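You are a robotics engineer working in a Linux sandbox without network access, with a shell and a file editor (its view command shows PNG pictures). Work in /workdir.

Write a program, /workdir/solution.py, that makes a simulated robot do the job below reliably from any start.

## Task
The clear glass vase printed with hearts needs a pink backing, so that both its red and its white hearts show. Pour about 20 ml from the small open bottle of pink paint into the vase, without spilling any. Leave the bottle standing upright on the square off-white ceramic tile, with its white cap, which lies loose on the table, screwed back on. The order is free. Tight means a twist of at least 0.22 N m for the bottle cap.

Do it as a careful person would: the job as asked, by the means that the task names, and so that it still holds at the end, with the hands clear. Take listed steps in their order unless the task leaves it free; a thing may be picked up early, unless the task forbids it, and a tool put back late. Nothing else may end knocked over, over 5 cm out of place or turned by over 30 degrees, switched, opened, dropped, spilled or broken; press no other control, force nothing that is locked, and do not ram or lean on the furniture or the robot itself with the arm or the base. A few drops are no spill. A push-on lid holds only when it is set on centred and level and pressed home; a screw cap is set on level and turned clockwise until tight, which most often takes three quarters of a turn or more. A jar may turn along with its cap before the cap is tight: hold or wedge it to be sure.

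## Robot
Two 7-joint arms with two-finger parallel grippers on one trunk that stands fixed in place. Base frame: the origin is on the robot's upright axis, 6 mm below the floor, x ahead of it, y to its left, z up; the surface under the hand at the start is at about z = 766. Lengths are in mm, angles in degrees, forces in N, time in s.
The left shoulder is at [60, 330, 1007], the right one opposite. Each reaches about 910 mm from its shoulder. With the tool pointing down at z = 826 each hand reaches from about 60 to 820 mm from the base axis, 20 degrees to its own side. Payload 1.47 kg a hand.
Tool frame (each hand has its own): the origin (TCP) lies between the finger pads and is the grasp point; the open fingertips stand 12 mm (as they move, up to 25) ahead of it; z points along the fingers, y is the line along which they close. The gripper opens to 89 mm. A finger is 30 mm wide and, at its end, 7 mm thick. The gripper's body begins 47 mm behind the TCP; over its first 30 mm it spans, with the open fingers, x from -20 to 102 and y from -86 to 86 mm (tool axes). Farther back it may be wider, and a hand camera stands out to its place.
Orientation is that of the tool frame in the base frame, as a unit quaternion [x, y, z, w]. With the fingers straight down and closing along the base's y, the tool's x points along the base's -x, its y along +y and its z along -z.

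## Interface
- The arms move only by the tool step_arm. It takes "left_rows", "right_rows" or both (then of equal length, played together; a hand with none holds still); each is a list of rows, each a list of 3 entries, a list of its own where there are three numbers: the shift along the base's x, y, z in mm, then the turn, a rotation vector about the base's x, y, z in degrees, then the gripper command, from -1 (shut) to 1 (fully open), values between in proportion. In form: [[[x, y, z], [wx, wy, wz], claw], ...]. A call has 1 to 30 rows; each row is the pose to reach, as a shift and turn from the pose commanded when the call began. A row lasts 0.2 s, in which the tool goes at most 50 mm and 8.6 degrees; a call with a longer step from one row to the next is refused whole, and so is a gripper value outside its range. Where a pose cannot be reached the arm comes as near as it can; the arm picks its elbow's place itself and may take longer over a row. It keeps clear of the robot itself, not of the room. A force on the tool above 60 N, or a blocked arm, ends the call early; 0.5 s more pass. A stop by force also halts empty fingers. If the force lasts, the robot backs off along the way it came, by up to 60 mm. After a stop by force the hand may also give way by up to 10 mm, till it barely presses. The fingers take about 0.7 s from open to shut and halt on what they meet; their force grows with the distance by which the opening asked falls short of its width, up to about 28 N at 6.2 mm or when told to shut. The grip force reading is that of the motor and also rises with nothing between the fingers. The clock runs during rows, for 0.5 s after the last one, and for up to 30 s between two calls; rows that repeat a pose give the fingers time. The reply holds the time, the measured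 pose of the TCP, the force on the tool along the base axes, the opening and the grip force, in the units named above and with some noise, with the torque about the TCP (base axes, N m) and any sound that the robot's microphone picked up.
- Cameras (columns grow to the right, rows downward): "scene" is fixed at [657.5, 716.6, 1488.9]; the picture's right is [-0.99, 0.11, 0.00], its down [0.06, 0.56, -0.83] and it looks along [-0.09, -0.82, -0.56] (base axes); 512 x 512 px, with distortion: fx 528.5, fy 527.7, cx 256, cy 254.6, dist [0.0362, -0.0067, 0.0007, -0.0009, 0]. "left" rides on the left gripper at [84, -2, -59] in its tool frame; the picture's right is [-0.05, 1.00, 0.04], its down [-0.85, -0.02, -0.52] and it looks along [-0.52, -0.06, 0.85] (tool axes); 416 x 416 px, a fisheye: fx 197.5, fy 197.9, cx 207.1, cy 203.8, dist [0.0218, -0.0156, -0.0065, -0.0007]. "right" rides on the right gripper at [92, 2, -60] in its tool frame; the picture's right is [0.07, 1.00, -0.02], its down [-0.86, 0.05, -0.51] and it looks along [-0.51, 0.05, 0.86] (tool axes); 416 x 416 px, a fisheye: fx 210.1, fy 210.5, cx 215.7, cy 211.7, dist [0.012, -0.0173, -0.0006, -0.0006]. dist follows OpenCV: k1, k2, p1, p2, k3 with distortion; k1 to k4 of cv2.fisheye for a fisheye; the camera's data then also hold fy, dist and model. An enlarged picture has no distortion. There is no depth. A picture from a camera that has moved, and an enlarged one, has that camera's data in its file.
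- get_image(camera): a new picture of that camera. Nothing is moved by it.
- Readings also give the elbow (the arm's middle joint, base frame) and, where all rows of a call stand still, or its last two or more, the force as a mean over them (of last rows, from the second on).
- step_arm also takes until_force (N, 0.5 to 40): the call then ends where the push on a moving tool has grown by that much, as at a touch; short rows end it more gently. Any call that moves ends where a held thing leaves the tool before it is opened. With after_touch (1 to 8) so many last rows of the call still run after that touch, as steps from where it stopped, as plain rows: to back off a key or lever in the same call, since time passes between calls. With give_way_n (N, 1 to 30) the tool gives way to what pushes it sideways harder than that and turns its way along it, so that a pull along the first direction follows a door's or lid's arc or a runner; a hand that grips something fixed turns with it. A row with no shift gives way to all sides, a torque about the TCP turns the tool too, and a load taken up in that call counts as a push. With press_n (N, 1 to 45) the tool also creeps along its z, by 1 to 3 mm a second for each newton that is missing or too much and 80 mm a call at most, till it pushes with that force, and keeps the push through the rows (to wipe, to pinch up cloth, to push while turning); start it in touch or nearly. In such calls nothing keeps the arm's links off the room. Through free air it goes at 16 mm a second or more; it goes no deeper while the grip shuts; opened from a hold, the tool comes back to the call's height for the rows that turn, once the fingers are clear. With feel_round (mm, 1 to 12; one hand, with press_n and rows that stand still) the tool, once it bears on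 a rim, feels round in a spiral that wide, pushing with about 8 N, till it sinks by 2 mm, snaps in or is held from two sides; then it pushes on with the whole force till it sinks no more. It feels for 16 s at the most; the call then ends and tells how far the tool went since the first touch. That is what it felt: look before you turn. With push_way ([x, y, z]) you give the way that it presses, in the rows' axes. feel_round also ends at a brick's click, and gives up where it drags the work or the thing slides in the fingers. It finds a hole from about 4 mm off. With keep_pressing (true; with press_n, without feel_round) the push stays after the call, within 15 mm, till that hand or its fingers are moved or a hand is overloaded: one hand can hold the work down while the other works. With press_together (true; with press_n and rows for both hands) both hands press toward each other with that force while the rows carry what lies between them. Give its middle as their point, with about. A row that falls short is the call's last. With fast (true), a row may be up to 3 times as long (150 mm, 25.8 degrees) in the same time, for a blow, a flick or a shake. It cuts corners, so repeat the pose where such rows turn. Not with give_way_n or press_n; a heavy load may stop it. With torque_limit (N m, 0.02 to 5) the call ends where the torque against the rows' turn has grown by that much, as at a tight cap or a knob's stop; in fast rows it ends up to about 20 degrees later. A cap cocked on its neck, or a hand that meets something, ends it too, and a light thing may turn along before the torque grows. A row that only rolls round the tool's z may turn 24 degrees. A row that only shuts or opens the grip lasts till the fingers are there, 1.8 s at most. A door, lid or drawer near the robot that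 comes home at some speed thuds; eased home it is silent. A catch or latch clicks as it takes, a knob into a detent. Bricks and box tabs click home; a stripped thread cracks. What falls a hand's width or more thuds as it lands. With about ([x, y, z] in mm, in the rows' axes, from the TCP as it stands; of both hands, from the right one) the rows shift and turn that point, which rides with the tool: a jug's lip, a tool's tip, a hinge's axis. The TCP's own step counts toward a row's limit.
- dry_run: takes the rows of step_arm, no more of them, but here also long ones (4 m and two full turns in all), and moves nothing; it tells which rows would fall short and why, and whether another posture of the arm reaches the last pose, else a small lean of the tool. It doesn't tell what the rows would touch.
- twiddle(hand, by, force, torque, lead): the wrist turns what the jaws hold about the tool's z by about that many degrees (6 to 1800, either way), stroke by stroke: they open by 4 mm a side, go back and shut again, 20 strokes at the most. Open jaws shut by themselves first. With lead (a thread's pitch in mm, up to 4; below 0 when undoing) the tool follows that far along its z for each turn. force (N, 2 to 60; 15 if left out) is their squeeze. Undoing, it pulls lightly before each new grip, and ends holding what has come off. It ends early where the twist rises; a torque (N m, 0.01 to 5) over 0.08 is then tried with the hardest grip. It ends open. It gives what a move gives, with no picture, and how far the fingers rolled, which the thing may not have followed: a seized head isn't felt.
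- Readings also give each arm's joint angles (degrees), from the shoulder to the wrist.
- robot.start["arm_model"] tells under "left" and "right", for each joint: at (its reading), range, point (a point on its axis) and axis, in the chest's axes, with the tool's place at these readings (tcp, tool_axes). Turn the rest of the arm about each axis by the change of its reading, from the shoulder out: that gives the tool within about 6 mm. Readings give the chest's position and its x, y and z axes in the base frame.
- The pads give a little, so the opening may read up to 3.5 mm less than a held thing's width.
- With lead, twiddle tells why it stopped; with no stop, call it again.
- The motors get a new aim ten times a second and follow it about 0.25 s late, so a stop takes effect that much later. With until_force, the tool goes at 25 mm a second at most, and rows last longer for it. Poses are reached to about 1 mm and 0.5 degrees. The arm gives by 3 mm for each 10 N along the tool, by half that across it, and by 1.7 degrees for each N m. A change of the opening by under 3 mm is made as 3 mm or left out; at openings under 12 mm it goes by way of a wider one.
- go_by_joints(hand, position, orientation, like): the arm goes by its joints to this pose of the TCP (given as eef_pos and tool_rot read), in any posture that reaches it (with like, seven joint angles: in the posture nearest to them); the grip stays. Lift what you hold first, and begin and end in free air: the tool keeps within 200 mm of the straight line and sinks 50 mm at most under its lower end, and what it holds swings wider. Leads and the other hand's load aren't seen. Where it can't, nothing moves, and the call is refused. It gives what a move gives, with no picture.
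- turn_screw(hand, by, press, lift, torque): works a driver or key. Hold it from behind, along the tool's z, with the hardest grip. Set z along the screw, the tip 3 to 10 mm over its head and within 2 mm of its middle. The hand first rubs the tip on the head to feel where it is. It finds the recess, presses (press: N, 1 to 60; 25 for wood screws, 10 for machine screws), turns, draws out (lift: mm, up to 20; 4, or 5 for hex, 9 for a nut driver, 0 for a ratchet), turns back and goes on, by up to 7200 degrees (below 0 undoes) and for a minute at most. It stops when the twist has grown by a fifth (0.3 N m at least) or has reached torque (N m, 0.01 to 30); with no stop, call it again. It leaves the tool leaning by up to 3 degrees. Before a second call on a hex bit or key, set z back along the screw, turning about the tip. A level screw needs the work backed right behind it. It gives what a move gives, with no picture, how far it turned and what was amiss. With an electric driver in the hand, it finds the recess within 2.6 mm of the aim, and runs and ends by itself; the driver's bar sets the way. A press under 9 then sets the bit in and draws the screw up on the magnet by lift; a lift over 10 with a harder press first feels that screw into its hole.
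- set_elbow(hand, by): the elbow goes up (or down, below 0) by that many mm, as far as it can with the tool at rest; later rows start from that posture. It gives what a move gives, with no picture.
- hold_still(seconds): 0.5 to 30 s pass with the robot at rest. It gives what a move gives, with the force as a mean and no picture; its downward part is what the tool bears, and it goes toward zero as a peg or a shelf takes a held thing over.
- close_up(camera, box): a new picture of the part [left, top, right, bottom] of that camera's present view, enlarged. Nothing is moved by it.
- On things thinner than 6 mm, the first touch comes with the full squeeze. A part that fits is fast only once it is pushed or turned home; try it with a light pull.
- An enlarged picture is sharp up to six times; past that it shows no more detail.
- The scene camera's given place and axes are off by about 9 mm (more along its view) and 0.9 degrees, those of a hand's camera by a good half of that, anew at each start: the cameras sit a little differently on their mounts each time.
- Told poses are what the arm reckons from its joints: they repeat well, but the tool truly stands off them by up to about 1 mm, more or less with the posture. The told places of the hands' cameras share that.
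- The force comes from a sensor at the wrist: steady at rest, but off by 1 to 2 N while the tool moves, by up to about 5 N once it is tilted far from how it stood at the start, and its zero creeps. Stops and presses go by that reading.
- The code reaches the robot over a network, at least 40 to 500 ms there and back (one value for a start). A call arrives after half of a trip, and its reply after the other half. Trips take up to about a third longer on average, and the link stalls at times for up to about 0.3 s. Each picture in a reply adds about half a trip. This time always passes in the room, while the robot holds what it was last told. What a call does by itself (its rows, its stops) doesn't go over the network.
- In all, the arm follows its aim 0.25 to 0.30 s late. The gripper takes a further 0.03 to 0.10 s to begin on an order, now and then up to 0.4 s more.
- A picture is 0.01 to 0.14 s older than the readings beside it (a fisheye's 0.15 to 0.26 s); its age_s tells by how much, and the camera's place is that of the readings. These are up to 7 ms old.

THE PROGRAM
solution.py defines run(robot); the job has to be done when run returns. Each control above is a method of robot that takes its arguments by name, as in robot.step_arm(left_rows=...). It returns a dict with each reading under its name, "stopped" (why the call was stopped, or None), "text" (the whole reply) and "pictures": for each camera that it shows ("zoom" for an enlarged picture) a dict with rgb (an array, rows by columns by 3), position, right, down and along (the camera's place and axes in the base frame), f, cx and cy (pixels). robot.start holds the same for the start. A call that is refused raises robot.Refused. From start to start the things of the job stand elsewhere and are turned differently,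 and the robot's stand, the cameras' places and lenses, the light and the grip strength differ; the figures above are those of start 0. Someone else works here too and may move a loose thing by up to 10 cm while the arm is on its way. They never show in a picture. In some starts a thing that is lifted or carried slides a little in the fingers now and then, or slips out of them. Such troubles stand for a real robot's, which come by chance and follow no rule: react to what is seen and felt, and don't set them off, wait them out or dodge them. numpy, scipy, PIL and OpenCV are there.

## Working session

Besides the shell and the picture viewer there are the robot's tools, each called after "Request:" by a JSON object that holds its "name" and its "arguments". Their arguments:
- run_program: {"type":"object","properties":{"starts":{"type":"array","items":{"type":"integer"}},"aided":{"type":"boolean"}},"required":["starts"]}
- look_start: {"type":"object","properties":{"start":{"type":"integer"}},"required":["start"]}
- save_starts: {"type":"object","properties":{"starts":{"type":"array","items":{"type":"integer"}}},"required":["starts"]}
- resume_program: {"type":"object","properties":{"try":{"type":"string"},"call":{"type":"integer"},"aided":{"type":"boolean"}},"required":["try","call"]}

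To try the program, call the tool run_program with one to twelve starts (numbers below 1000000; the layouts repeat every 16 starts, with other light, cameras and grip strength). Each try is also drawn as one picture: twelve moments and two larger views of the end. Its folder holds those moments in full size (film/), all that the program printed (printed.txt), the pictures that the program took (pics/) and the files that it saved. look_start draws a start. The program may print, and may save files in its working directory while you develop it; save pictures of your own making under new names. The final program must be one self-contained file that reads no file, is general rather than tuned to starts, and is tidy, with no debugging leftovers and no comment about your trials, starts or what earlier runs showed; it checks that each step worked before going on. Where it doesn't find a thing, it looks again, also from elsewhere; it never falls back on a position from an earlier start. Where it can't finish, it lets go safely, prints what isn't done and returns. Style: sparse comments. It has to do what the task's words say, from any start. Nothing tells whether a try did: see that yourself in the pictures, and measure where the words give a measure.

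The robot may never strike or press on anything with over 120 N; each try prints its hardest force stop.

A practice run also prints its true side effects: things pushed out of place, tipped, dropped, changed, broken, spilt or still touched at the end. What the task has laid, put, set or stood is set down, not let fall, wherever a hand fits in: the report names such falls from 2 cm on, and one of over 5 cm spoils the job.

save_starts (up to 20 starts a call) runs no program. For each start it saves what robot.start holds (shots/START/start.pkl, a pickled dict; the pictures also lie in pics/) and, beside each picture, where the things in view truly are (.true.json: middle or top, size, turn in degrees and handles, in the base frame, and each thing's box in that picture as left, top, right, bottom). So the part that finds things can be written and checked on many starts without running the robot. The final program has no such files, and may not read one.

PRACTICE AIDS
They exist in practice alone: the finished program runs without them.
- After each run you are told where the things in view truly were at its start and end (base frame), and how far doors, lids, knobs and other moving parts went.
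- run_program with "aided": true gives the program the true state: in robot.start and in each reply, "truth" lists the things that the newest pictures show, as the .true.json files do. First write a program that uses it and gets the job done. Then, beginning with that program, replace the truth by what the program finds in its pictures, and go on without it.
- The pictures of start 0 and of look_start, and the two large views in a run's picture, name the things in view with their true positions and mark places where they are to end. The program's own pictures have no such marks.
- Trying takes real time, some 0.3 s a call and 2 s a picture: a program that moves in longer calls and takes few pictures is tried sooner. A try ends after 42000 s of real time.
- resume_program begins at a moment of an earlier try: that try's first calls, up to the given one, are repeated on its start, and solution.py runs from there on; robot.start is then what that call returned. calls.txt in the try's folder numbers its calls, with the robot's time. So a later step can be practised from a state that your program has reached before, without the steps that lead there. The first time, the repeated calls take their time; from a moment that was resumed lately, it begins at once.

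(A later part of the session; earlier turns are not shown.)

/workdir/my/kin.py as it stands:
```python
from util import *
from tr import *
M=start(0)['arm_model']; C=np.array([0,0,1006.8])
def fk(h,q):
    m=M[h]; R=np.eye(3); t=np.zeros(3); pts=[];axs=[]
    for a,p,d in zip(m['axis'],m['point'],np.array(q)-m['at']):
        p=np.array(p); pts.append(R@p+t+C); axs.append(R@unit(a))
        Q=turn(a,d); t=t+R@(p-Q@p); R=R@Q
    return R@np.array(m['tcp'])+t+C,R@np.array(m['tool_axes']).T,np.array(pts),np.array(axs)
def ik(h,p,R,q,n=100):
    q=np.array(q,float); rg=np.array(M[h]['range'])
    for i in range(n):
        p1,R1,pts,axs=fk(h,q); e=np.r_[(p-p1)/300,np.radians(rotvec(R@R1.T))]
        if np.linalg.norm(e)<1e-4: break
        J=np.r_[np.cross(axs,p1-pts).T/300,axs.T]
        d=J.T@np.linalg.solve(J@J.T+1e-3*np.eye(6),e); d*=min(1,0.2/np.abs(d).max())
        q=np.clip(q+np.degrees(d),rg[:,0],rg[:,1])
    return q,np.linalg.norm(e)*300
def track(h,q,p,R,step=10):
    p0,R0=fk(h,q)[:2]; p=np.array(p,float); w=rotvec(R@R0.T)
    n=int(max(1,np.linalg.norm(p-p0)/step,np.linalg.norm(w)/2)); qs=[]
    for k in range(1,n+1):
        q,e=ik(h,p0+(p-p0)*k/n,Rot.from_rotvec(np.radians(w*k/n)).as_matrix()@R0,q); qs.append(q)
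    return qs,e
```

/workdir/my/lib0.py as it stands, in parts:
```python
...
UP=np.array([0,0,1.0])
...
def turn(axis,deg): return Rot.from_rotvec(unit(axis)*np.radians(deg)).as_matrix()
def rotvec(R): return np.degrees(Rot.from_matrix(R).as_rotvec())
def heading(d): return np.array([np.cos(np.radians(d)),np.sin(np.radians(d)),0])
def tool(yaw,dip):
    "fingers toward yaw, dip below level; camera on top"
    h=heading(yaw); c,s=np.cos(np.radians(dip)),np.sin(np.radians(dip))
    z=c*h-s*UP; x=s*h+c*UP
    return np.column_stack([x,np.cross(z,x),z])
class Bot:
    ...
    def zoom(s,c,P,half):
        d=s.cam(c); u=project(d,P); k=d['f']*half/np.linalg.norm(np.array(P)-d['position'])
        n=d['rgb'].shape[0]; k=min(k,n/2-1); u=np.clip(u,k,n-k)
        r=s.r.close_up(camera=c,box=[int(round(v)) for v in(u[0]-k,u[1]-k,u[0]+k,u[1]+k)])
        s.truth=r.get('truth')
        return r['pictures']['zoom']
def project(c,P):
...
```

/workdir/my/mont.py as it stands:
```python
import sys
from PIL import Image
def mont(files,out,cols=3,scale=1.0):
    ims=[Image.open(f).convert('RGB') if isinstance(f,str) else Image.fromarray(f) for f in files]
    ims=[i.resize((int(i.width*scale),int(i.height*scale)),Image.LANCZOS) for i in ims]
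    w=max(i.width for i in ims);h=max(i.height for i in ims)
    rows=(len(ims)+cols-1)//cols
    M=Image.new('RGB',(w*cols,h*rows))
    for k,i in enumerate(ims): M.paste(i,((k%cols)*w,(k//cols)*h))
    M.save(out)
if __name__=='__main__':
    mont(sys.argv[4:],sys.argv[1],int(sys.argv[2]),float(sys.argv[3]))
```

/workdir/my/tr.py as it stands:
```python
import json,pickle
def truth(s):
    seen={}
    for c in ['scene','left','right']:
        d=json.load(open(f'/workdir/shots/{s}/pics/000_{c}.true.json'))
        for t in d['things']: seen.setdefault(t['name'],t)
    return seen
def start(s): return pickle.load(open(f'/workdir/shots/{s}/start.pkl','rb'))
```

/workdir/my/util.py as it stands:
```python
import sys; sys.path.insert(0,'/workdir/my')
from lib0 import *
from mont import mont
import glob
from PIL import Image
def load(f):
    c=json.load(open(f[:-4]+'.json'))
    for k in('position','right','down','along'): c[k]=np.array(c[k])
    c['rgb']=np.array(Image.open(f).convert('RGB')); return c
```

View /workdir/my/a.png

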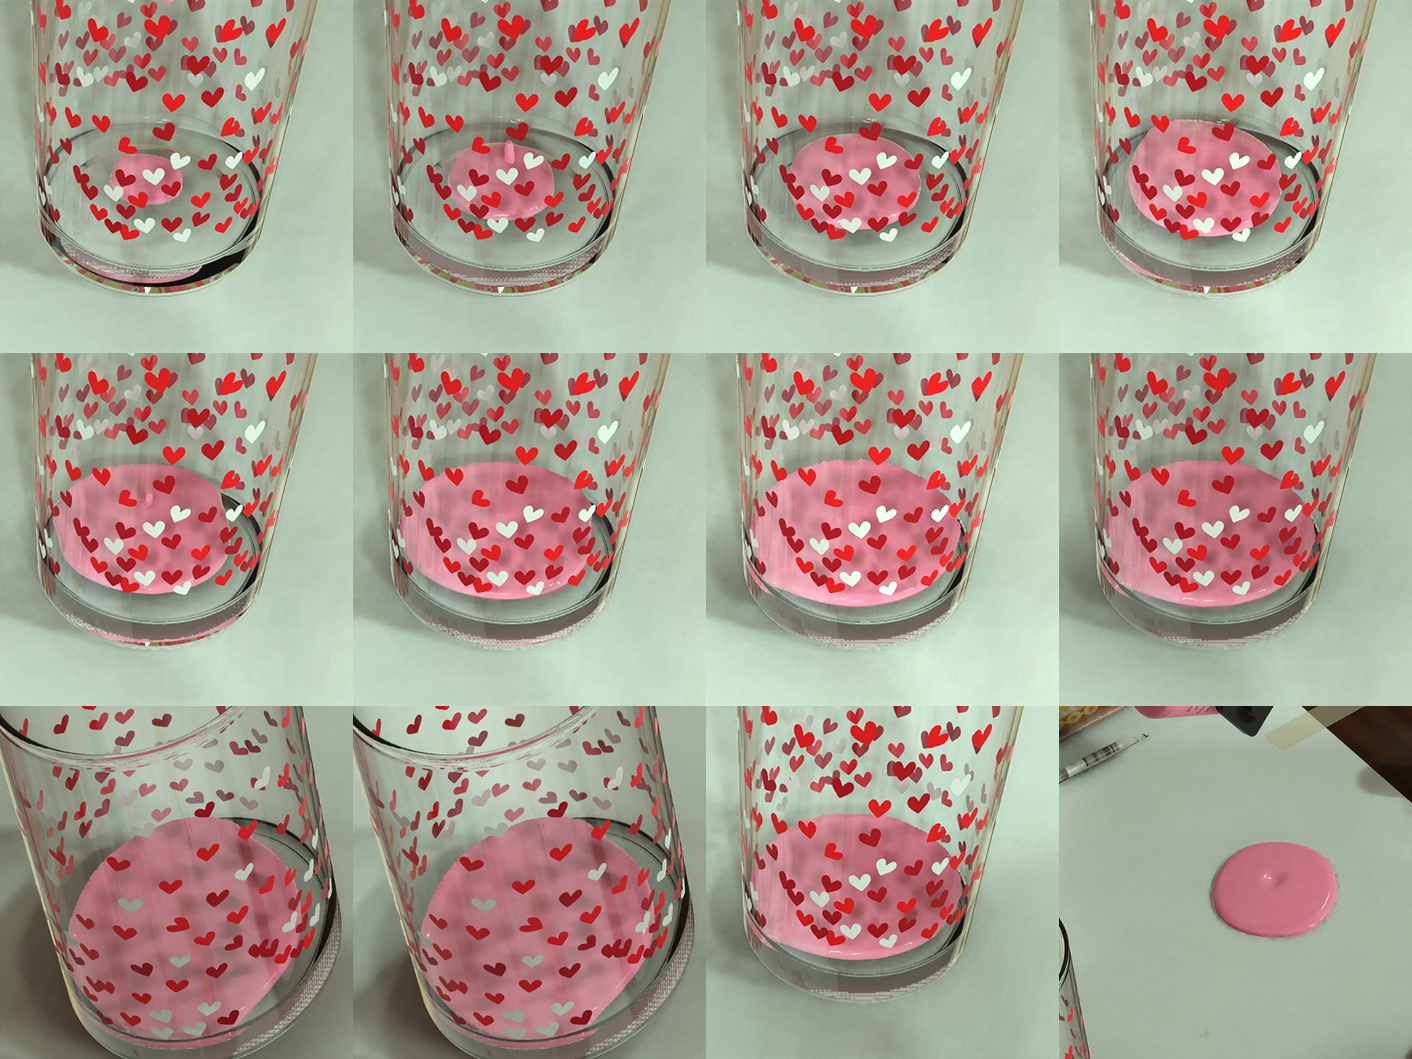

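View /workdir/my/b.png

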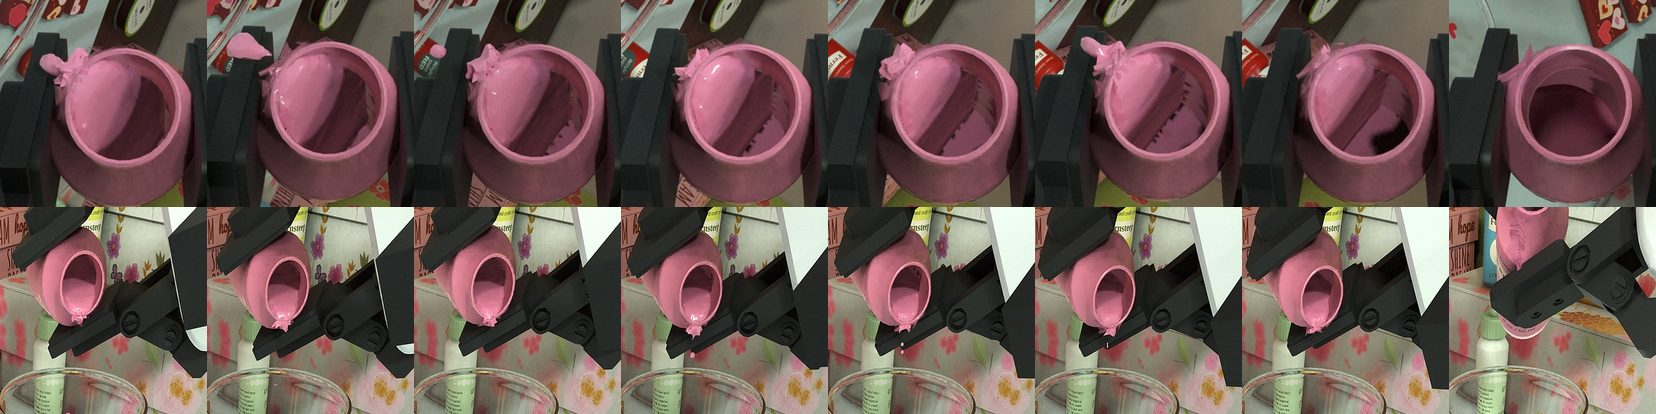

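```bash
cd /workdir/my; cat > pud.py <<'E'
from util import *
def rect(c,C,half=50,step=0.4):
    g=np.arange(-half,half,step); X,Y=np.meshgrid(g,g)
    u=project(c,np.stack([X+C[0],Y+C[1],X*0+C[2]],-1)).astype(np.float32)
    return cv2.remap(c['rgb'],u[...,0],u[...,1],cv2.INTER_LINEAR),np.hypot(X,Y)
def area(c,C,half=50,lim=42):
    im,r=rect(c,C,half); l=np.log(cv2.GaussianBlur(im.astype(np.float32),(0,0),1)+4)
    a=l[...,0]-l[...,1]; b=l[...,2]-l[...,1]
    m=((a>0.22)&(a<0.8)&(b>0.07)&(r<lim)).astype(np.uint8)
    m=cv2.morphologyEx(m,cv2.MORPH_OPEN,cv2.getStructuringElement(2,(7,7)))
    if not m.any(): return 0,im
    h=cv2.convexHull(cv2.findNonZero(m)); cv2.polylines(im,[h],True,(0,0,255),1)
    return cv2.contourArea(h)*.16/100,im
if __name__=='__main__':
    fs=sorted(glob.glob('../runs/009_start3/pics/*zoom.png'))
    g=[fs[2+4*i:6+4*i] for i in range(14)]; C=[805,-98,756+14]; out=[]
    for th,f in zip([74,78,80,82,84,86,88,90,92,92,92,50,50,50],g):
        a0,_=area(load(f[0]),C); a1,im=area(load(f[1]),C); print(th,round(a0,1),round(a1,1))
    print([round(area(load(f),C,70,60)[0],1) for f in fs[-5:-1]], area(load(fs[-1]),[615,-165,759],90,60)[0])
    f=sorted(glob.glob('../runs/006_start3/pics/*zoom.png'))[-1]
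    print(area(load(f),[605,-155,759],120,85)[0])
E
python3 pud.py
```

```text
74 0 0
78 0 0
80 0 0
82 0 4.1
84 6.1 10.8
86 12.1 15.3
88 15.9 21.1
90 25.7 32.4
92 35.4 37.2
92 38.8 40.6
92 40.0 41.3
50 41.2 41.0
50 41.0 41.2
50 41.2 41.1
[28.1, 40.5, 34.1, 41.5] 36.5728
60.059200000000004
```

```bash
cd /workdir/my; cat > simpost.py <<'E'
from kin import *
np.set_printoptions(precision=0,suppress=True,linewidth=170)
W={0:(-520,0),1:(-545,-.03),2:(-560,-.07),3:(-520,0),4:(-465,.05),5:(-630,-.11),6:(-510,.05),7:(-530,.03),8:(-597,-.1),9:(-450,.15),10:(-538,0),11:(-520,0),12:(-535,-.02),13:(-535,-.09),14:(-560,-.06),15:(-578,-.08)}
CAP={0:(494,-164),1:(443,-193),2:(459,-197),3:(484,-169),4:(487,-102),5:(475,-257),6:(500,-146),7:(462,-163),8:(500,-216),9:(502,-98),10:(442,-180),11:(487,-165),12:(472,-157),13:(460,-161),14:(478,-180),15:(465,-215)}
def spheres(h,q):
    p,R,pts,ax=fk(h,q); S=[]
    def cap(a,b,r,n=5): S.extend([np.r_[a+(b-a)*t,r] for t in np.linspace(0,1,n)])
    e,w=pts[3],pts[5]
    cap(pts[0],e,55); cap(e,e-85*ax[3],42); cap(e-70*ax[3],w-ax[4]*np.sign(ax[4]@(w-e))*200,45); cap(w-ax[4]*np.sign(ax[4]@(w-e))*200,w,45)
    cap(w-45*ax[5],w+45*ax[5],45); cap(w,p-247*R[:,2],45); cap(p-250*R[:,2],p-100*R[:,2],45)
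    for v,r in(([98,0,-80],20),([-45,0,-105],22),([0,62,-55],14),([0,-62,-55],14),([0,25,10],15),([0,-25,10],15)): S.append(np.r_[p+R@v,r])
    return np.array(S)
def clear(S,s,z0):
    y0,k=W[s]; d=(S[:,1]-y0-k*(S[:,0]-500))/np.hypot(1,k); x=S[:,0]; z=S[:,2]-z0
    def box(x0,x1,d1,z1): return np.sqrt(np.maximum(0,np.maximum(x0-x,x-x1))**2+np.maximum(0,d-d1)**2+np.maximum(0,z-z1)**2)
    b=np.minimum.reduce([box(510,780,175,87),box(510,760,150,160),box(510,760,115,240),box(760,1100,175,125),box(760,1100,140,215)])
    return (d-S[:,3]).min(),(b-S[:,3]).min(),(z-S[:,3])[:-2].min()
SR=np.array([60,-330,1007.]); rad=lambda P:np.degrees(np.arctan2(P[1]-SR[1],P[0]-SR[0]))
if __name__=='__main__':
  like=eval(sys.argv[1]); dy=float(sys.argv[2])
  q0,e=ik('right',np.array([640,-130,1090.]),tool(10,50),like); print(q0,e,fk('right',q0)[2][3])
  for s in range(16):
    t=truth(s); z0=t['paint bottle']['foot_top_z'][0]
    B,V,L=[np.array(t[n]['centre'][:2]+[z0]) for n in('paint bottle','heart print vase','ceramic tile')]; K=np.r_[CAP[s],z0]
    R=tool(rad(B)+dy,30); G=B+UP*52-R[:,2]*6; m=R.T@(B+UP*83-G)
    seq=[('pre',G-R[:,2]*80+UP*150,R),('pre',G-R[:,2]*80,R),('grip',G,R),('lift',G+UP*170,R)]
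    for ph,hh in((0,95),(60,70),(90,50),(113,41),(60,70),(0,95)):
        Rp=tool(rad(V)+dy,30)@turn([0,0,1],-ph); off=max(0,np.hypot(*(V-SR)[:2])-885)
        seq.append(('pour',V-heading(rad(V))*off+UP*(146+hh)-Rp@m,Rp))
    F=np.array([570,-60,z0+200.])
    seq+=[('hand',F+UP*55,tool(28,30)),('hand',F+UP*120,tool(28,45)),('capv',K+heading(rad(K))*100+UP*200,tool(rad(K),90)),('cap',K+UP*90,tool(rad(K),90)),('cap',K+UP*28,tool(rad(K),90)),('cap',K+UP*90,tool(rad(K),90)),('scr',F+UP*140,tool(28,90)),('scr',F+UP*100,tool(28,90)),('scr',F+UP*100,tool(28,65)),('tile',L+UP*280,tool(rad(L),65)),('tile',L+UP*105,tool(rad(L),65))]
    q=q0; worst=[(1e9,'')]*3; miss=''; ey=(1e9,''); j5=[]
    for n,p,R in seq:
        qs,e=track('right',q,p,R,25); q=qs[-1]
        if e>1: miss+=f' {n}:{e:.0f}'
        if n=='pour': j5.append(q[4])
        for qq in qs[::3]+qs[-1:]:
            c=clear(spheres('right',qq),s,z0); worst=[min(w,(round(v),n)) for w,v in zip(worst,c)]; ey=min(ey,(round(fk('right',qq)[2][3][1]),n))
    print(s,worst,ey,miss,np.array(j5)[[0,3]],q)
E
python3 simpost.py "[15,10,0,110,0,20,0]" -12 & python3 simpost.py "[75,25,-55,110,0,20,0]" -12 > o.txt; wait; cat o.txt
```

```text
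[ 22.   0.  -2. 113. -14.  28.  20.] 0.00014621694168201937 [ 111. -311. 1300.]
0 [(46, 'pour'), (33, 'grip'), (47, 'grip')] (-349, 'pour')  capv:77 scr:140 scr:120 scr:24 tile:56 tile:9 [-67. -77.] [ 55.  79. -87.  32. -90. -74. 160.]
1 [(101, 'pre'), (112, 'cap'), (47, 'grip')] (-311, 'pre')  scr:138 scr:119 [-81. -87.] [ 77.  76. -93. 100. -84. -76. 123.]
2 [(69, 'pre'), (52, 'grip'), (47, 'grip')] (-336, 'pre')  [-40. -40.] [-151.  -24.  171.  110.    9.   21.   -6.]
3 [(72, 'pre'), (99, 'grip'), (47, 'grip')] (-324, 'pre')  capv:71 scr:138 scr:119 tile:29 [-90. -91.] [ 60.  79. -90.  57. -86. -75. 147.]
4 [(50, 'pre'), (36, 'pour'), (-159, 'capv')] (-313, 'hand')  pour:71 pour:52 pour:56 pour:62 pour:53 pour:65 hand:672 hand:663 capv:91 cap:85 cap:87 cap:85 scr:117 scr:103 scr:103 tile:103 tile:76 [-90. -89.] [-134.  -73. -175.   18. -175.  -63.  175.]
5 [(14, 'tile'), (103, 'pour'), (47, 'grip')] (-378, 'pour')  scr:140 scr:121 tile:15 tile:1519 [-67. -78.] [-175.   59.  -99.   -3.  -98.  -90.  175.]
6 [(-5, 'tile'), (116, 'cap'), (-206, 'tile')] (-383, 'tile')  capv:76 scr:139 scr:121 scr:23 tile:105 tile:1438 [-66. -76.] [-175.   86.  -57.   -3.  -95.  -95.  175.]
7 [(89, 'pre'), (56, 'grip'), (47, 'grip')] (-330, 'pre')  scr:138 scr:118 [-119. -138.] [ 81.  78. -93.  90. -83. -77. 129.]
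8 [(-399, 'cap'), (-45, 'cap'), (-182, 'cap')] (-551, 'cap')  capv:61 cap:1388 cap:1231 cap:1151 scr:1423 scr:1390 scr:1361 tile:1396 tile:1324 [-77. -84.] [ 175.  111.   89.   -3. -175.  -95.   14.]
9 [(68, 'pour'), (63, 'pour'), (47, 'grip')] (-309, 'pre')  capv:73 scr:144 scr:126 tile:27 tile:43 [-49. -63.] [ 37.  78. -91.  -3. -88. -76. 175.]
10 [(104, 'pre'), (105, 'grip'), (47, 'grip')] (-311, 'pre')  hand:2 scr:140 scr:122 [-124. -169.] [ 84.  76. -94. 104. -84. -77. 122.]
11 [(-213, 'tile'), (21, 'grip'), (-204, 'cap')] (-464, 'tile')  capv:70 cap:1338 cap:1332 cap:1307 scr:1405 scr:1457 scr:1474 tile:1428 tile:1363 [-96. -97.] [ 175.  107.   89.   -3. -175.  -95.   33.]
12 [(85, 'pre'), (132, 'cap'), (47, 'grip')] (-322, 'pre')  capv:55 scr:137 scr:118 tile:62 tile:18 [-68. -71.] [ 34.  80. -86.  22. -91. -73. 165.]
13 [(51, 'pre'), (115, 'grip'), (47, 'grip')] (-323, 'pre')  scr:143 scr:124 tile:24 [-81. -86.] [ 69.  78. -91.  64. -86. -76. 143.]
14 [(75, 'pour'), (45, 'grip'), (47, 'grip')] (-347, 'pour')  capv:49 scr:141 scr:121 [-77. -84.] [ 73.  76. -93.  96. -84. -76. 126.]
15 [(78, 'pour'), (39, 'pour'), (47, 'grip')] (-357, 'pour')  scr:137 scr:117 tile:75 tile:35 [-71. -82.] [ 23.  81. -86.  21. -91. -72. 166.]
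[ 91.   1. -71. 113. -12.  27.  19.] 0.019064700426827237 [ 109. -307. 1299.]
0 [(-3, 'pre'), (33, 'grip'), (-171, 'cap')] (-401, 'pre')  pour:53 pour:33 pour:37 pour:43 pour:33 pour:48 hand:680 hand:672 capv:445 cap:330 cap:279 cap:330 scr:575 scr:538 scr:594 tile:98 tile:73 [-89. -90.] [-137.  -73. -175.   16. -175.  -65.  175.]
1 [(99, 'cap'), (112, 'cap'), (47, 'grip')] (-314, 'cap')  [-22. -75.] [  6.  15.  23. 129. -20.  13.  15.]
2 [(-83, 'pre'), (52, 'grip'), (-175, 'cap')] (-492, 'pre')  pour:74 pour:57 pour:61 pour:65 pour:56 pour:67 hand:683 hand:675 capv:438 cap:335 cap:283 cap:335 scr:578 scr:541 scr:597 tile:597 tile:469 [-90. -90.] [-157. -116. -175.   -3. -175.  -95.  175.]
3 [(6, 'pre'), (99, 'grip'), (47, 'grip')] (-394, 'pre')  capv:71 scr:138 scr:119 tile:29 [-100. -133.] [ 60.  79. -90.  57. -86. -75. 147.]
4 [(50, 'hand'), (25, 'grip'), (47, 'grip')] (-317, 'hand')  [  3. -43.] [ 33.  36.  14.  95. -17.  25.  11.]
5 [(28, 'pre'), (91, 'pour'), (-165, 'cap')] (-433, 'pre')  pour:57 pour:31 pour:35 pour:41 pour:31 pour:47 hand:676 hand:668 capv:429 cap:326 cap:275 cap:326 scr:569 scr:532 scr:589 tile:588 tile:462 [-90. -90.] [-158. -116. -175.   -3. -175.  -95.  175.]
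6 [(86, 'pre'), (152, 'capv'), (-172, 'capv')] (-321, 'pre')  pour:57 pour:41 pour:44 pour:50 pour:40 pour:53 hand:681 hand:673 capv:89 cap:84 cap:86 cap:84 scr:123 scr:108 scr:78 tile:571 tile:443 [-93. -89.] [-141. -116. -175.   -3. -175.  -95.  175.]
7 [(-24, 'pre'), (56, 'grip'), (47, 'grip')] (-451, 'pre')  hand:2 scr:138 scr:118 [-123. -169.] [ 81.  78. -93.  90. -83. -77. 129.]
8 [(-399, 'cap'), (-45, 'cap'), (-182, 'cap')] (-551, 'cap')  capv:61 cap:1388 cap:1231 cap:1151 scr:1423 scr:1390 scr:1361 tile:1396 tile:1324 [-110. -145.] [ 175.  111.   89.   -3. -175.  -95.   14.]
9 [(72, 'hand'), (62, 'pour'), (47, 'grip')] (-316, 'hand')  [ -3. -39.] [ 21.  28.  25. 107. -25.  23.  18.]
10 [(104, 'cap'), (75, 'grip'), (47, 'grip')] (-318, 'hand')  [ -7. -51.] [  7.  13.  27. 131. -19.  13.  14.]
11 [(23, 'pre'), (21, 'grip'), (47, 'grip')] (-372, 'pre')  capv:77 scr:139 scr:120 scr:25 tile:43 [ -97. -143.] [ 37.  79. -90.  44. -87. -76. 154.]
12 [(41, 'pre'), (132, 'cap'), (47, 'grip')] (-374, 'pre')  pour:90 pour:78 pour:74 pour:68 pour:60 pour:61 capv:55 scr:137 scr:118 tile:62 tile:18 [-90. -88.] [ 34.  80. -86.  22. -91. -73. 165.]
13 [(10, 'pre'), (123, 'grip'), (47, 'grip')] (-368, 'pre')  scr:143 scr:124 tile:24 [-107. -136.] [ 69.  78. -91.  64. -86. -76. 143.]
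14 [(-2, 'pre'), (45, 'grip'), (47, 'grip')] (-413, 'pre')  pour:2 capv:50 scr:141 scr:121 [-104.  -90.] [ 73.  76. -93.  96. -84. -76. 126.]
15 [(76, 'pre'), (44, 'pour'), (47, 'grip')] (-346, 'pre')  pour:3 scr:136 scr:117 tile:75 tile:35 [-106.  -90.] [ 23.  81. -86.  21. -91. -72. 166.]
```

```bash
cd /workdir/my; cat >> kin.py <<'E'
from scipy.optimize import least_squares
def posture(h,p,R,j5=0,seed=None):
    S=np.array(M[h]['point'][0])+C; sg=-np.sign(M[h]['axis'][0][2])
    a=np.degrees(np.arctan2(p[1]-S[1],p[0]-S[0]))*-sg
    q0=np.array([a,25,0,110,j5,10,0.]) if seed is None else np.array(seed,float); rg=np.array(M[h]['range'])
    def f(q):
        p1,R1,_,_=fk(h,q); return np.r_[p1-p,5*rotvec(R1@R.T),0.05*(q[4]-j5),0.02*q[2]]
    r=least_squares(f,q0,bounds=(rg[:,0],rg[:,1]),max_nfev=40); return r.x,np.linalg.norm(r.fun[:6])
E
python3 - <<'E'
s=open('simpost.py').read()
s=s.replace("""        qs,e=track('right',q,p,R,25); q=qs[-1]
""","""        if i in eval(sys.argv[3]):
            q1,e=posture('right',p,R,float(sys.argv[4]) if n=='pour' else 0); qs=list(np.linspace(q,q1,16))
        else: qs,e=track('right',q,p,R,25)
        q=qs[-1]
        if len(sys.argv)>5 and s==int(sys.argv[5]): print('  ',i,n,q)
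""").replace("for n,p,R in seq:","for i,(n,p,R) in enumerate(seq):")
open('simpost.py','w').write(s)
E
python3 simpost.py "[15,10,0,110,0,20,0]" 0 "(0,12)" 0 & python3 simpost.py "[15,10,0,110,0,20,0]" 0 "(0,4,10,12,16)" 25 2 > o.txt; wait; cat o.txt
```

```text
[ 22.   0.  -2. 113. -14.  28.  20.] 0.00014621694168201937 [ 111. -311. 1300.]
0 [(33, 'pour'), (4, 'pour'), (47, 'grip')] (-362, 'pour')  [ -2. -52.] [35. 33.  8. 98. -9. 25.  6.]
1 [(88, 'capv'), (88, 'pour'), (47, 'grip')] (-328, 'capv')  [ -1. -57.] [ 26.  14.   5. 129.  -4.  12.   3.]
2 [(45, 'pre'), (36, 'grip'), (47, 'grip')] (-350, 'pre')  [  4. -43.] [ 19.  24.   1. 111.  -1.  20.   1.]
3 [(70, 'pre'), (79, 'pre'), (47, 'grip')] (-328, 'capv')  [  1. -56.] [ 30.  29.   5. 106.  -6.  20.   4.]
4 [(22, 'pour'), (-9, 'grip'), (47, 'grip')] (-328, 'capv')  [ -0. -47.] [40. 35.  6. 95. -7. 24.  5.]
5 [(90, 'pour'), (48, 'pour'), (47, 'grip')] (-396, 'pour')  [ -6. -55.] [ 16.  25.   4. 111.  -4.  19.   3.]
6 [(85, 'capv'), (112, 'grip'), (47, 'grip')] (-327, 'capv')  [  0. -49.] [ 29.  14.   5. 126.  -3.  15.   3.]
7 [(78, 'pre'), (46, 'grip'), (47, 'grip')] (-341, 'pre')  [  5. -32.] [ 33.  18.   7. 123.  -7.  14.   5.]
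8 [(106, 'pour'), (70, 'grip'), (47, 'grip')] (-344, 'pour')  [ -1. -58.] [ 25.  25.   6. 112.  -6.  18.   5.]
9 [(58, 'capv'), (26, 'pour'), (47, 'grip')] (-332, 'capv')  [ -0. -38.] [ 38.  26.   6. 108.  -6.  21.   4.]
10 [(92, 'capv'), (45, 'grip'), (47, 'grip')] (-329, 'capv')  [  2. -32.] [ 29.  11.   6. 132.  -4.  12.   3.]
11 [(68, 'pre'), (10, 'grip'), (47, 'grip')] (-332, 'capv')  [  7. -47.] [ 19.  30.  -1. 103.   1.  23.  -1.]
12 [(88, 'capv'), (130, 'pour'), (47, 'grip')] (-324, 'pre')  [ -6. -37.] [25. 36.  1. 95. -1. 25.  1.]
13 [(52, 'capv'), (77, 'grip'), (47, 'grip')] (-331, 'capv')  [  0. -57.] [ 34.  26.   7. 109.  -7.  21.   5.]
14 [(57, 'pour'), (19, 'pour'), (47, 'grip')] (-364, 'pour')  [ -1. -58.] [ 25.  15.   4. 127.  -3.  14.   2.]
15 [(55, 'pour'), (8, 'pour'), (47, 'grip')] (-381, 'pour')  [ -1. -58.] [15. 39.  0. 89. -0. 27.  0.]
[ 22.   0.  -2. 113. -14.  28.  20.] 0.00014621694168201937 [ 111. -311. 1300.]
0 [(51, 'pour'), (3, 'pour'), (47, 'grip')] (-343, 'pour')  [ 25. -30.] [37. 33.  5. 98. -6. 25.  4.]
1 [(91, 'capv'), (90, 'pour'), (47, 'grip')] (-325, 'capv')  [ 25. -32.] [ 30.  14.   1. 129.  -1.  12.   1.]
   0 pre [  6. -43.   0. 177.  -0. -15.   0.]
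   1 pre [  6.  16.   0. 175.   0. -72.  -0.]
   2 grip [  6.  30.   0. 160.   0. -70.  -0.]
   3 lift [  6. -18.   0. 166.  -0. -28.   0.]
   4 pour [ 15.  54.  -6.  65.  25.   2. -19.]
   5 pour [  5.  56.   4.  63.  -3.   1. -61.]
   6 pour [  1.  59.   8.  59. -16.   2. -82.]
   7 pour [ -1.  62.  12.  55. -26.   5. -98.]
   8 pour [  5.  56.   4.  63.  -3.   1. -61.]
   9 pour [ 15.  54.  -6.  65.  24.   2. -19.]
   10 hand [ 28.  -1.  -0. 142.  -1. -21.   0.]
   11 hand [ 31.  -8.  -3. 126.  -1.  17.   1.]
   12 capv [ 18.  10.  -0. 105.  -0.  66.   0.]
   13 cap [ 18.  -0.  -0. 136.  -0.  44.   0.]
   14 cap [ 18.   8.  -0. 139.  -0.  33.   0.]
   15 cap [ 18.  -0.  -0. 136.  -0.  44.   0.]
   16 scr [28. 24. -0. 62. -0. 94. -0.]
   17 scr [28. 21. -0. 73. -0. 86. -0.]
   18 scr [ 28.   0.  -0. 108.   0.  46.  -0.]
   19 tile [24. 13. -4. 96.  1. 46. -1.]
   20 tile [ 23.  24.  -3. 111.   3.  20.  -2.]
2 [(45, 'pre'), (36, 'grip'), (47, 'grip')] (-350, 'pre')  [ 25. -26.] [ 23.  24.  -3. 111.   3.  20.  -2.]
3 [(70, 'pre'), (79, 'pre'), (47, 'grip')] (-327, 'pre')  [ 25. -32.] [ 33.  29.   3. 106.  -3.  20.   2.]
4 [(35, 'pour'), (-9, 'grip'), (47, 'grip')] (-325, 'capv')  [ 25. -27.] [40. 35.  6. 95. -7. 24.  5.]
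5 [(110, 'pour'), (54, 'pour'), (47, 'grip')] (-374, 'pour')  [ 25. -31.] [ 23.  25.  -3. 111.   3.  19.  -2.]
6 [(85, 'capv'), (112, 'grip'), (47, 'grip')] (-327, 'capv')  [ 25. -29.] [ 31.  14.   2. 126.  -2.  15.   1.]
7 [(78, 'pre'), (46, 'grip'), (47, 'grip')] (-341, 'pre')  [ 21. -17.] [ 35.  18.   5. 123.  -5.  14.   3.]
8 [(109, 'pre'), (70, 'grip'), (47, 'grip')] (-333, 'pour')  [ 25. -33.] [ 29.  25.   1. 112.  -1.  18.   1.]
9 [(63, 'capv'), (35, 'pour'), (47, 'grip')] (-327, 'capv')  [ 24. -19.] [ 38.  26.   6. 108.  -6.  21.   4.]
10 [(95, 'capv'), (45, 'grip'), (47, 'grip')] (-326, 'capv')  [ 20. -15.] [ 32.  11.   3. 132.  -2.  12.   2.]
11 [(68, 'pre'), (10, 'grip'), (47, 'grip')] (-327, 'capv')  [ 24. -31.] [ 22.  30.  -4. 103.   4.  23.  -3.]
12 [(85, 'capv'), (132, 'cap'), (47, 'grip')] (-325, 'capv')  [ 24. -17.] [26. 36. -1. 95.  1. 25. -1.]
13 [(54, 'pre'), (77, 'grip'), (47, 'grip')] (-327, 'capv')  [ 25. -33.] [ 36.  26.   5. 109.  -5.  21.   3.]
14 [(72, 'pour'), (14, 'pour'), (47, 'grip')] (-349, 'pour')  [ 25. -33.] [ 28.  15.   0. 127.  -0.  14.   0.]
15 [(70, 'pour'), (-2, 'pour'), (47, 'grip')] (-366, 'pour')  [ 25. -33.] [19. 39. -4. 89.  5. 27. -3.]
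```

```bash
cd /workdir/my; python3 - <<'E'
s=open('simpost.py').read()
s=s.replace("if n=='pour' else 0","if n in('pour','pre') else 0")
s=s.replace("('pre',G-R[:,2]*80+UP*150,R),('pre',G-R[:,2]*80,R)","('pre',G+UP*160,R),('pre',G+UP*70,R)")
s=s.replace("for s in range(16):","for s in (0,2,4,7,9,11,12,14,15):")
open('simpost.py','w').write(s)
E
r(){ echo "== $1 $2"; python3 simpost.py "[15,10,0,110,0,20,0]" $1 "(0,4,10,12,16)" $2 4 | grep -v -E "^ +1[0-9] |^ +20 |^\[| [5689] pour"; }
(r -12 40; r -20 50) > o1.txt & (r -12 70; r -8 20) > o.txt; wait; cat o1.txt o.txt
```

```text
== -12 40
0 [(76, 'capv'), (33, 'grip'), (47, 'grip')] (-327, 'capv')  [ 38. -14.] [37. 33.  5. 98. -6. 25.  4.]
2 [(88, 'capv'), (52, 'grip'), (47, 'grip')] (-327, 'capv')  [ 37. -10.] [ 23.  24.  -3. 111.   3.  20.  -2.]
   0 pre [ 41.  39. -26.  98.  41. -13. -17.]
   1 pre [ 30.  47. -11.  98.  35. -24. -14.]
   2 grip [ 26.  56.  -7.  94.  31. -31. -11.]
   3 lift [ 43.  38. -27.  98.  44. -11. -19.]
   4 pour [ 35.  62. -37.  62.  37.   6.  -2.]
   7 pour [ 19.  61. -19.  58. -11.   3. -82.]
4 [(42, 'capv'), (40, 'pour'), (47, 'grip')] (-325, 'capv')  [ 37. -11.] [40. 35.  6. 95. -7. 24.  5.]
7 [(99, 'capv'), (56, 'grip'), (47, 'grip')] (-325, 'capv')  [43. -3.] [ 35.  18.   5. 123.  -5.  14.   3.]
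9 [(63, 'capv'), (44, 'hand'), (47, 'grip')] (-327, 'capv')  [36. -4.] [ 38.  26.   6. 108.  -6.  21.   4.]
11 [(76, 'capv'), (21, 'grip'), (47, 'grip')] (-327, 'capv')  [ 41. -17.] [ 22.  30.  -4. 103.   4.  23.  -3.]
12 [(85, 'capv'), (132, 'cap'), (47, 'grip')] (-325, 'capv')  [36. -2.] [26. 36. -1. 95.  1. 25. -1.]
14 [(93, 'capv'), (45, 'grip'), (47, 'grip')] (-326, 'capv')  [ 39. -18.] [ 28.  15.   0. 127.  -0.  14.   0.]
15 [(105, 'capv'), (38, 'pour'), (47, 'grip')] (-325, 'capv')  [ 39. -18.] [19. 39. -4. 89.  5. 27. -3.]
== -20 50
0 [(76, 'capv'), (29, 'hand'), (47, 'grip')] (-327, 'capv')  [46.  0.] [37. 33.  5. 98. -6. 25.  4.]
2 [(88, 'capv'), (63, 'grip'), (47, 'grip')] (-327, 'capv')  [45.  6.] [ 23.  24.  -3. 111.   3.  20.  -2.]
   0 pre [ 59.  50. -50.  96.  49.  -4.  -5.]
   1 pre [ 49.  55. -35.  94.  49. -16.  -6.]
   2 grip [ 43.  62. -27.  90.  46. -22.  -4.]
   3 lift [ 60.  50. -52.  95.  51.  -2.  -6.]
   4 pour [ 42.  71. -57.  59.  45.  15.  12.]
   7 pour [ 30.  65. -37.  58.   4.   8. -79.]
4 [(42, 'capv'), (4, 'hand'), (47, 'grip')] (-325, 'capv')  [45.  4.] [40. 35.  6. 95. -7. 24.  5.]
7 [(99, 'capv'), (65, 'grip'), (47, 'grip')] (-325, 'capv')  [52. -4.] [ 35.  18.   5. 123.  -5.  14.   3.]
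9 [(63, 'capv'), (-9, 'hand'), (47, 'grip')] (-327, 'capv')  [43. 13.] [ 38.  26.   6. 108.  -6.  21.   4.]
11 [(76, 'capv'), (29, 'grip'), (47, 'grip')] (-327, 'capv')  [48. -8.] [ 22.  30.  -4. 103.   4.  23.  -3.]
12 [(85, 'capv'), (132, 'cap'), (47, 'grip')] (-325, 'capv')  [43. 15.] [26. 36. -1. 95.  1. 25. -1.]
14 [(93, 'capv'), (53, 'grip'), (47, 'grip')] (-326, 'capv')  [47. -5.] [ 28.  15.   0. 127.  -0.  14.   0.]
15 [(105, 'capv'), (47, 'pour'), (47, 'grip')] (-325, 'capv')  [47. -5.] [19. 39. -4. 89.  5. 27. -3.]
== -12 70
0 [(76, 'capv'), (-7, 'pour'), (47, 'grip')] (-327, 'capv')  [65. 28.] [37. 33.  5. 98. -6. 25.  4.]
2 [(67, 'lift'), (52, 'grip'), (47, 'grip')] (-350, 'lift')  [64. 36.] [ 23.  24.  -3. 111.   3.  20.  -2.]
   0 pre [ 40.  40. -21.  91.  70. -13. -47.]
   1 pre [ 18.  48.   7.  93.  49. -30. -39.]
   2 grip [ 14.  58.  12.  90.  40. -36. -33.]
   3 lift [ 47.  42. -32.  90.  79.  -7. -51.]
   4 pour [ 41.  69. -52.  59.  64.  13. -15.]
   7 pour [  28.   66.  -32.   56.   34.    5. -114.]
4 [(42, 'capv'), (10, 'hand'), (47, 'grip')] (-325, 'capv')  [64. 34.] [40. 35.  6. 95. -7. 24.  5.]
7 [(99, 'capv'), (56, 'grip'), (47, 'grip')] (-325, 'capv')  [59. 28.] [ 35.  18.   5. 123.  -5.  14.   3.]
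9 [(63, 'capv'), (-11, 'hand'), (47, 'grip')] (-327, 'capv')  [63. 42.] [ 38.  26.   6. 108.  -6.  21.   4.]
11 [(76, 'capv'), (21, 'grip'), (47, 'grip')] (-327, 'capv')  [69. 11.] [ 22.  30.  -4. 103.   4.  23.  -3.]
12 [(85, 'capv'), (132, 'cap'), (47, 'grip')] (-325, 'capv')  [62. 43.] [26. 36. -1. 95.  1. 25. -1.]
14 [(93, 'capv'), (26, 'pour'), (47, 'grip')] (-327, 'grip')  [66. 17.] [ 28.  15.   0. 127.  -0.  14.   0.]
15 [(102, 'grip'), (22, 'pour'), (47, 'grip')] (-340, 'grip')  [66. 17.] [19. 39. -4. 89.  5. 27. -3.]
== -8 20
0 [(76, 'capv'), (27, 'pour'), (47, 'grip')] (-327, 'capv')  [ 19. -34.] [37. 33.  5. 98. -6. 25.  4.]
2 [(81, 'grip'), (46, 'grip'), (47, 'grip')] (-340, 'grip')  [ 19. -30.] [ 23.  24.  -3. 111.   3.  20.  -2.]
   0 pre [ 32.  36. -18. 102.  21. -15.  -5.]
   1 pre [ 26.  46. -11. 101.  18. -25.  -3.]
   2 grip [ 24.  55.  -9.  97.  17. -31.  -1.]
   3 lift [ 33.  35. -19. 101.  22. -14.  -6.]
   4 pour [ 26.  57. -22.  65.  19.   1.   2.]
   7 pour [ 10.  61.  -4.  56. -32.   4. -76.]
4 [(42, 'capv'), (22, 'grip'), (47, 'grip')] (-325, 'capv')  [ 19. -32.] [40. 35.  6. 95. -7. 24.  5.]
7 [(99, 'capv'), (53, 'grip'), (47, 'grip')] (-325, 'capv')  [ 23. -22.] [ 35.  18.   5. 123.  -5.  14.   3.]
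9 [(63, 'capv'), (51, 'pour'), (47, 'grip')] (-327, 'capv')  [ 18. -24.] [ 38.  26.   6. 108.  -6.  21.   4.]
11 [(76, 'capv'), (17, 'grip'), (47, 'grip')] (-327, 'capv')  [ 21. -35.] [ 22.  30.  -4. 103.   4.  23.  -3.]
12 [(85, 'capv'), (132, 'cap'), (47, 'grip')] (-325, 'capv')  [ 18. -22.] [26. 36. -1. 95.  1. 25. -1.]
14 [(93, 'capv'), (40, 'pour'), (47, 'grip')] (-326, 'capv')  [ 20. -37.] [ 28.  15.   0. 127.  -0.  14.   0.]
15 [(105, 'capv'), (26, 'pour'), (47, 'grip')] (-325, 'capv')  [ 20. -37.] [19. 39. -4. 89.  5. 27. -3.]
```

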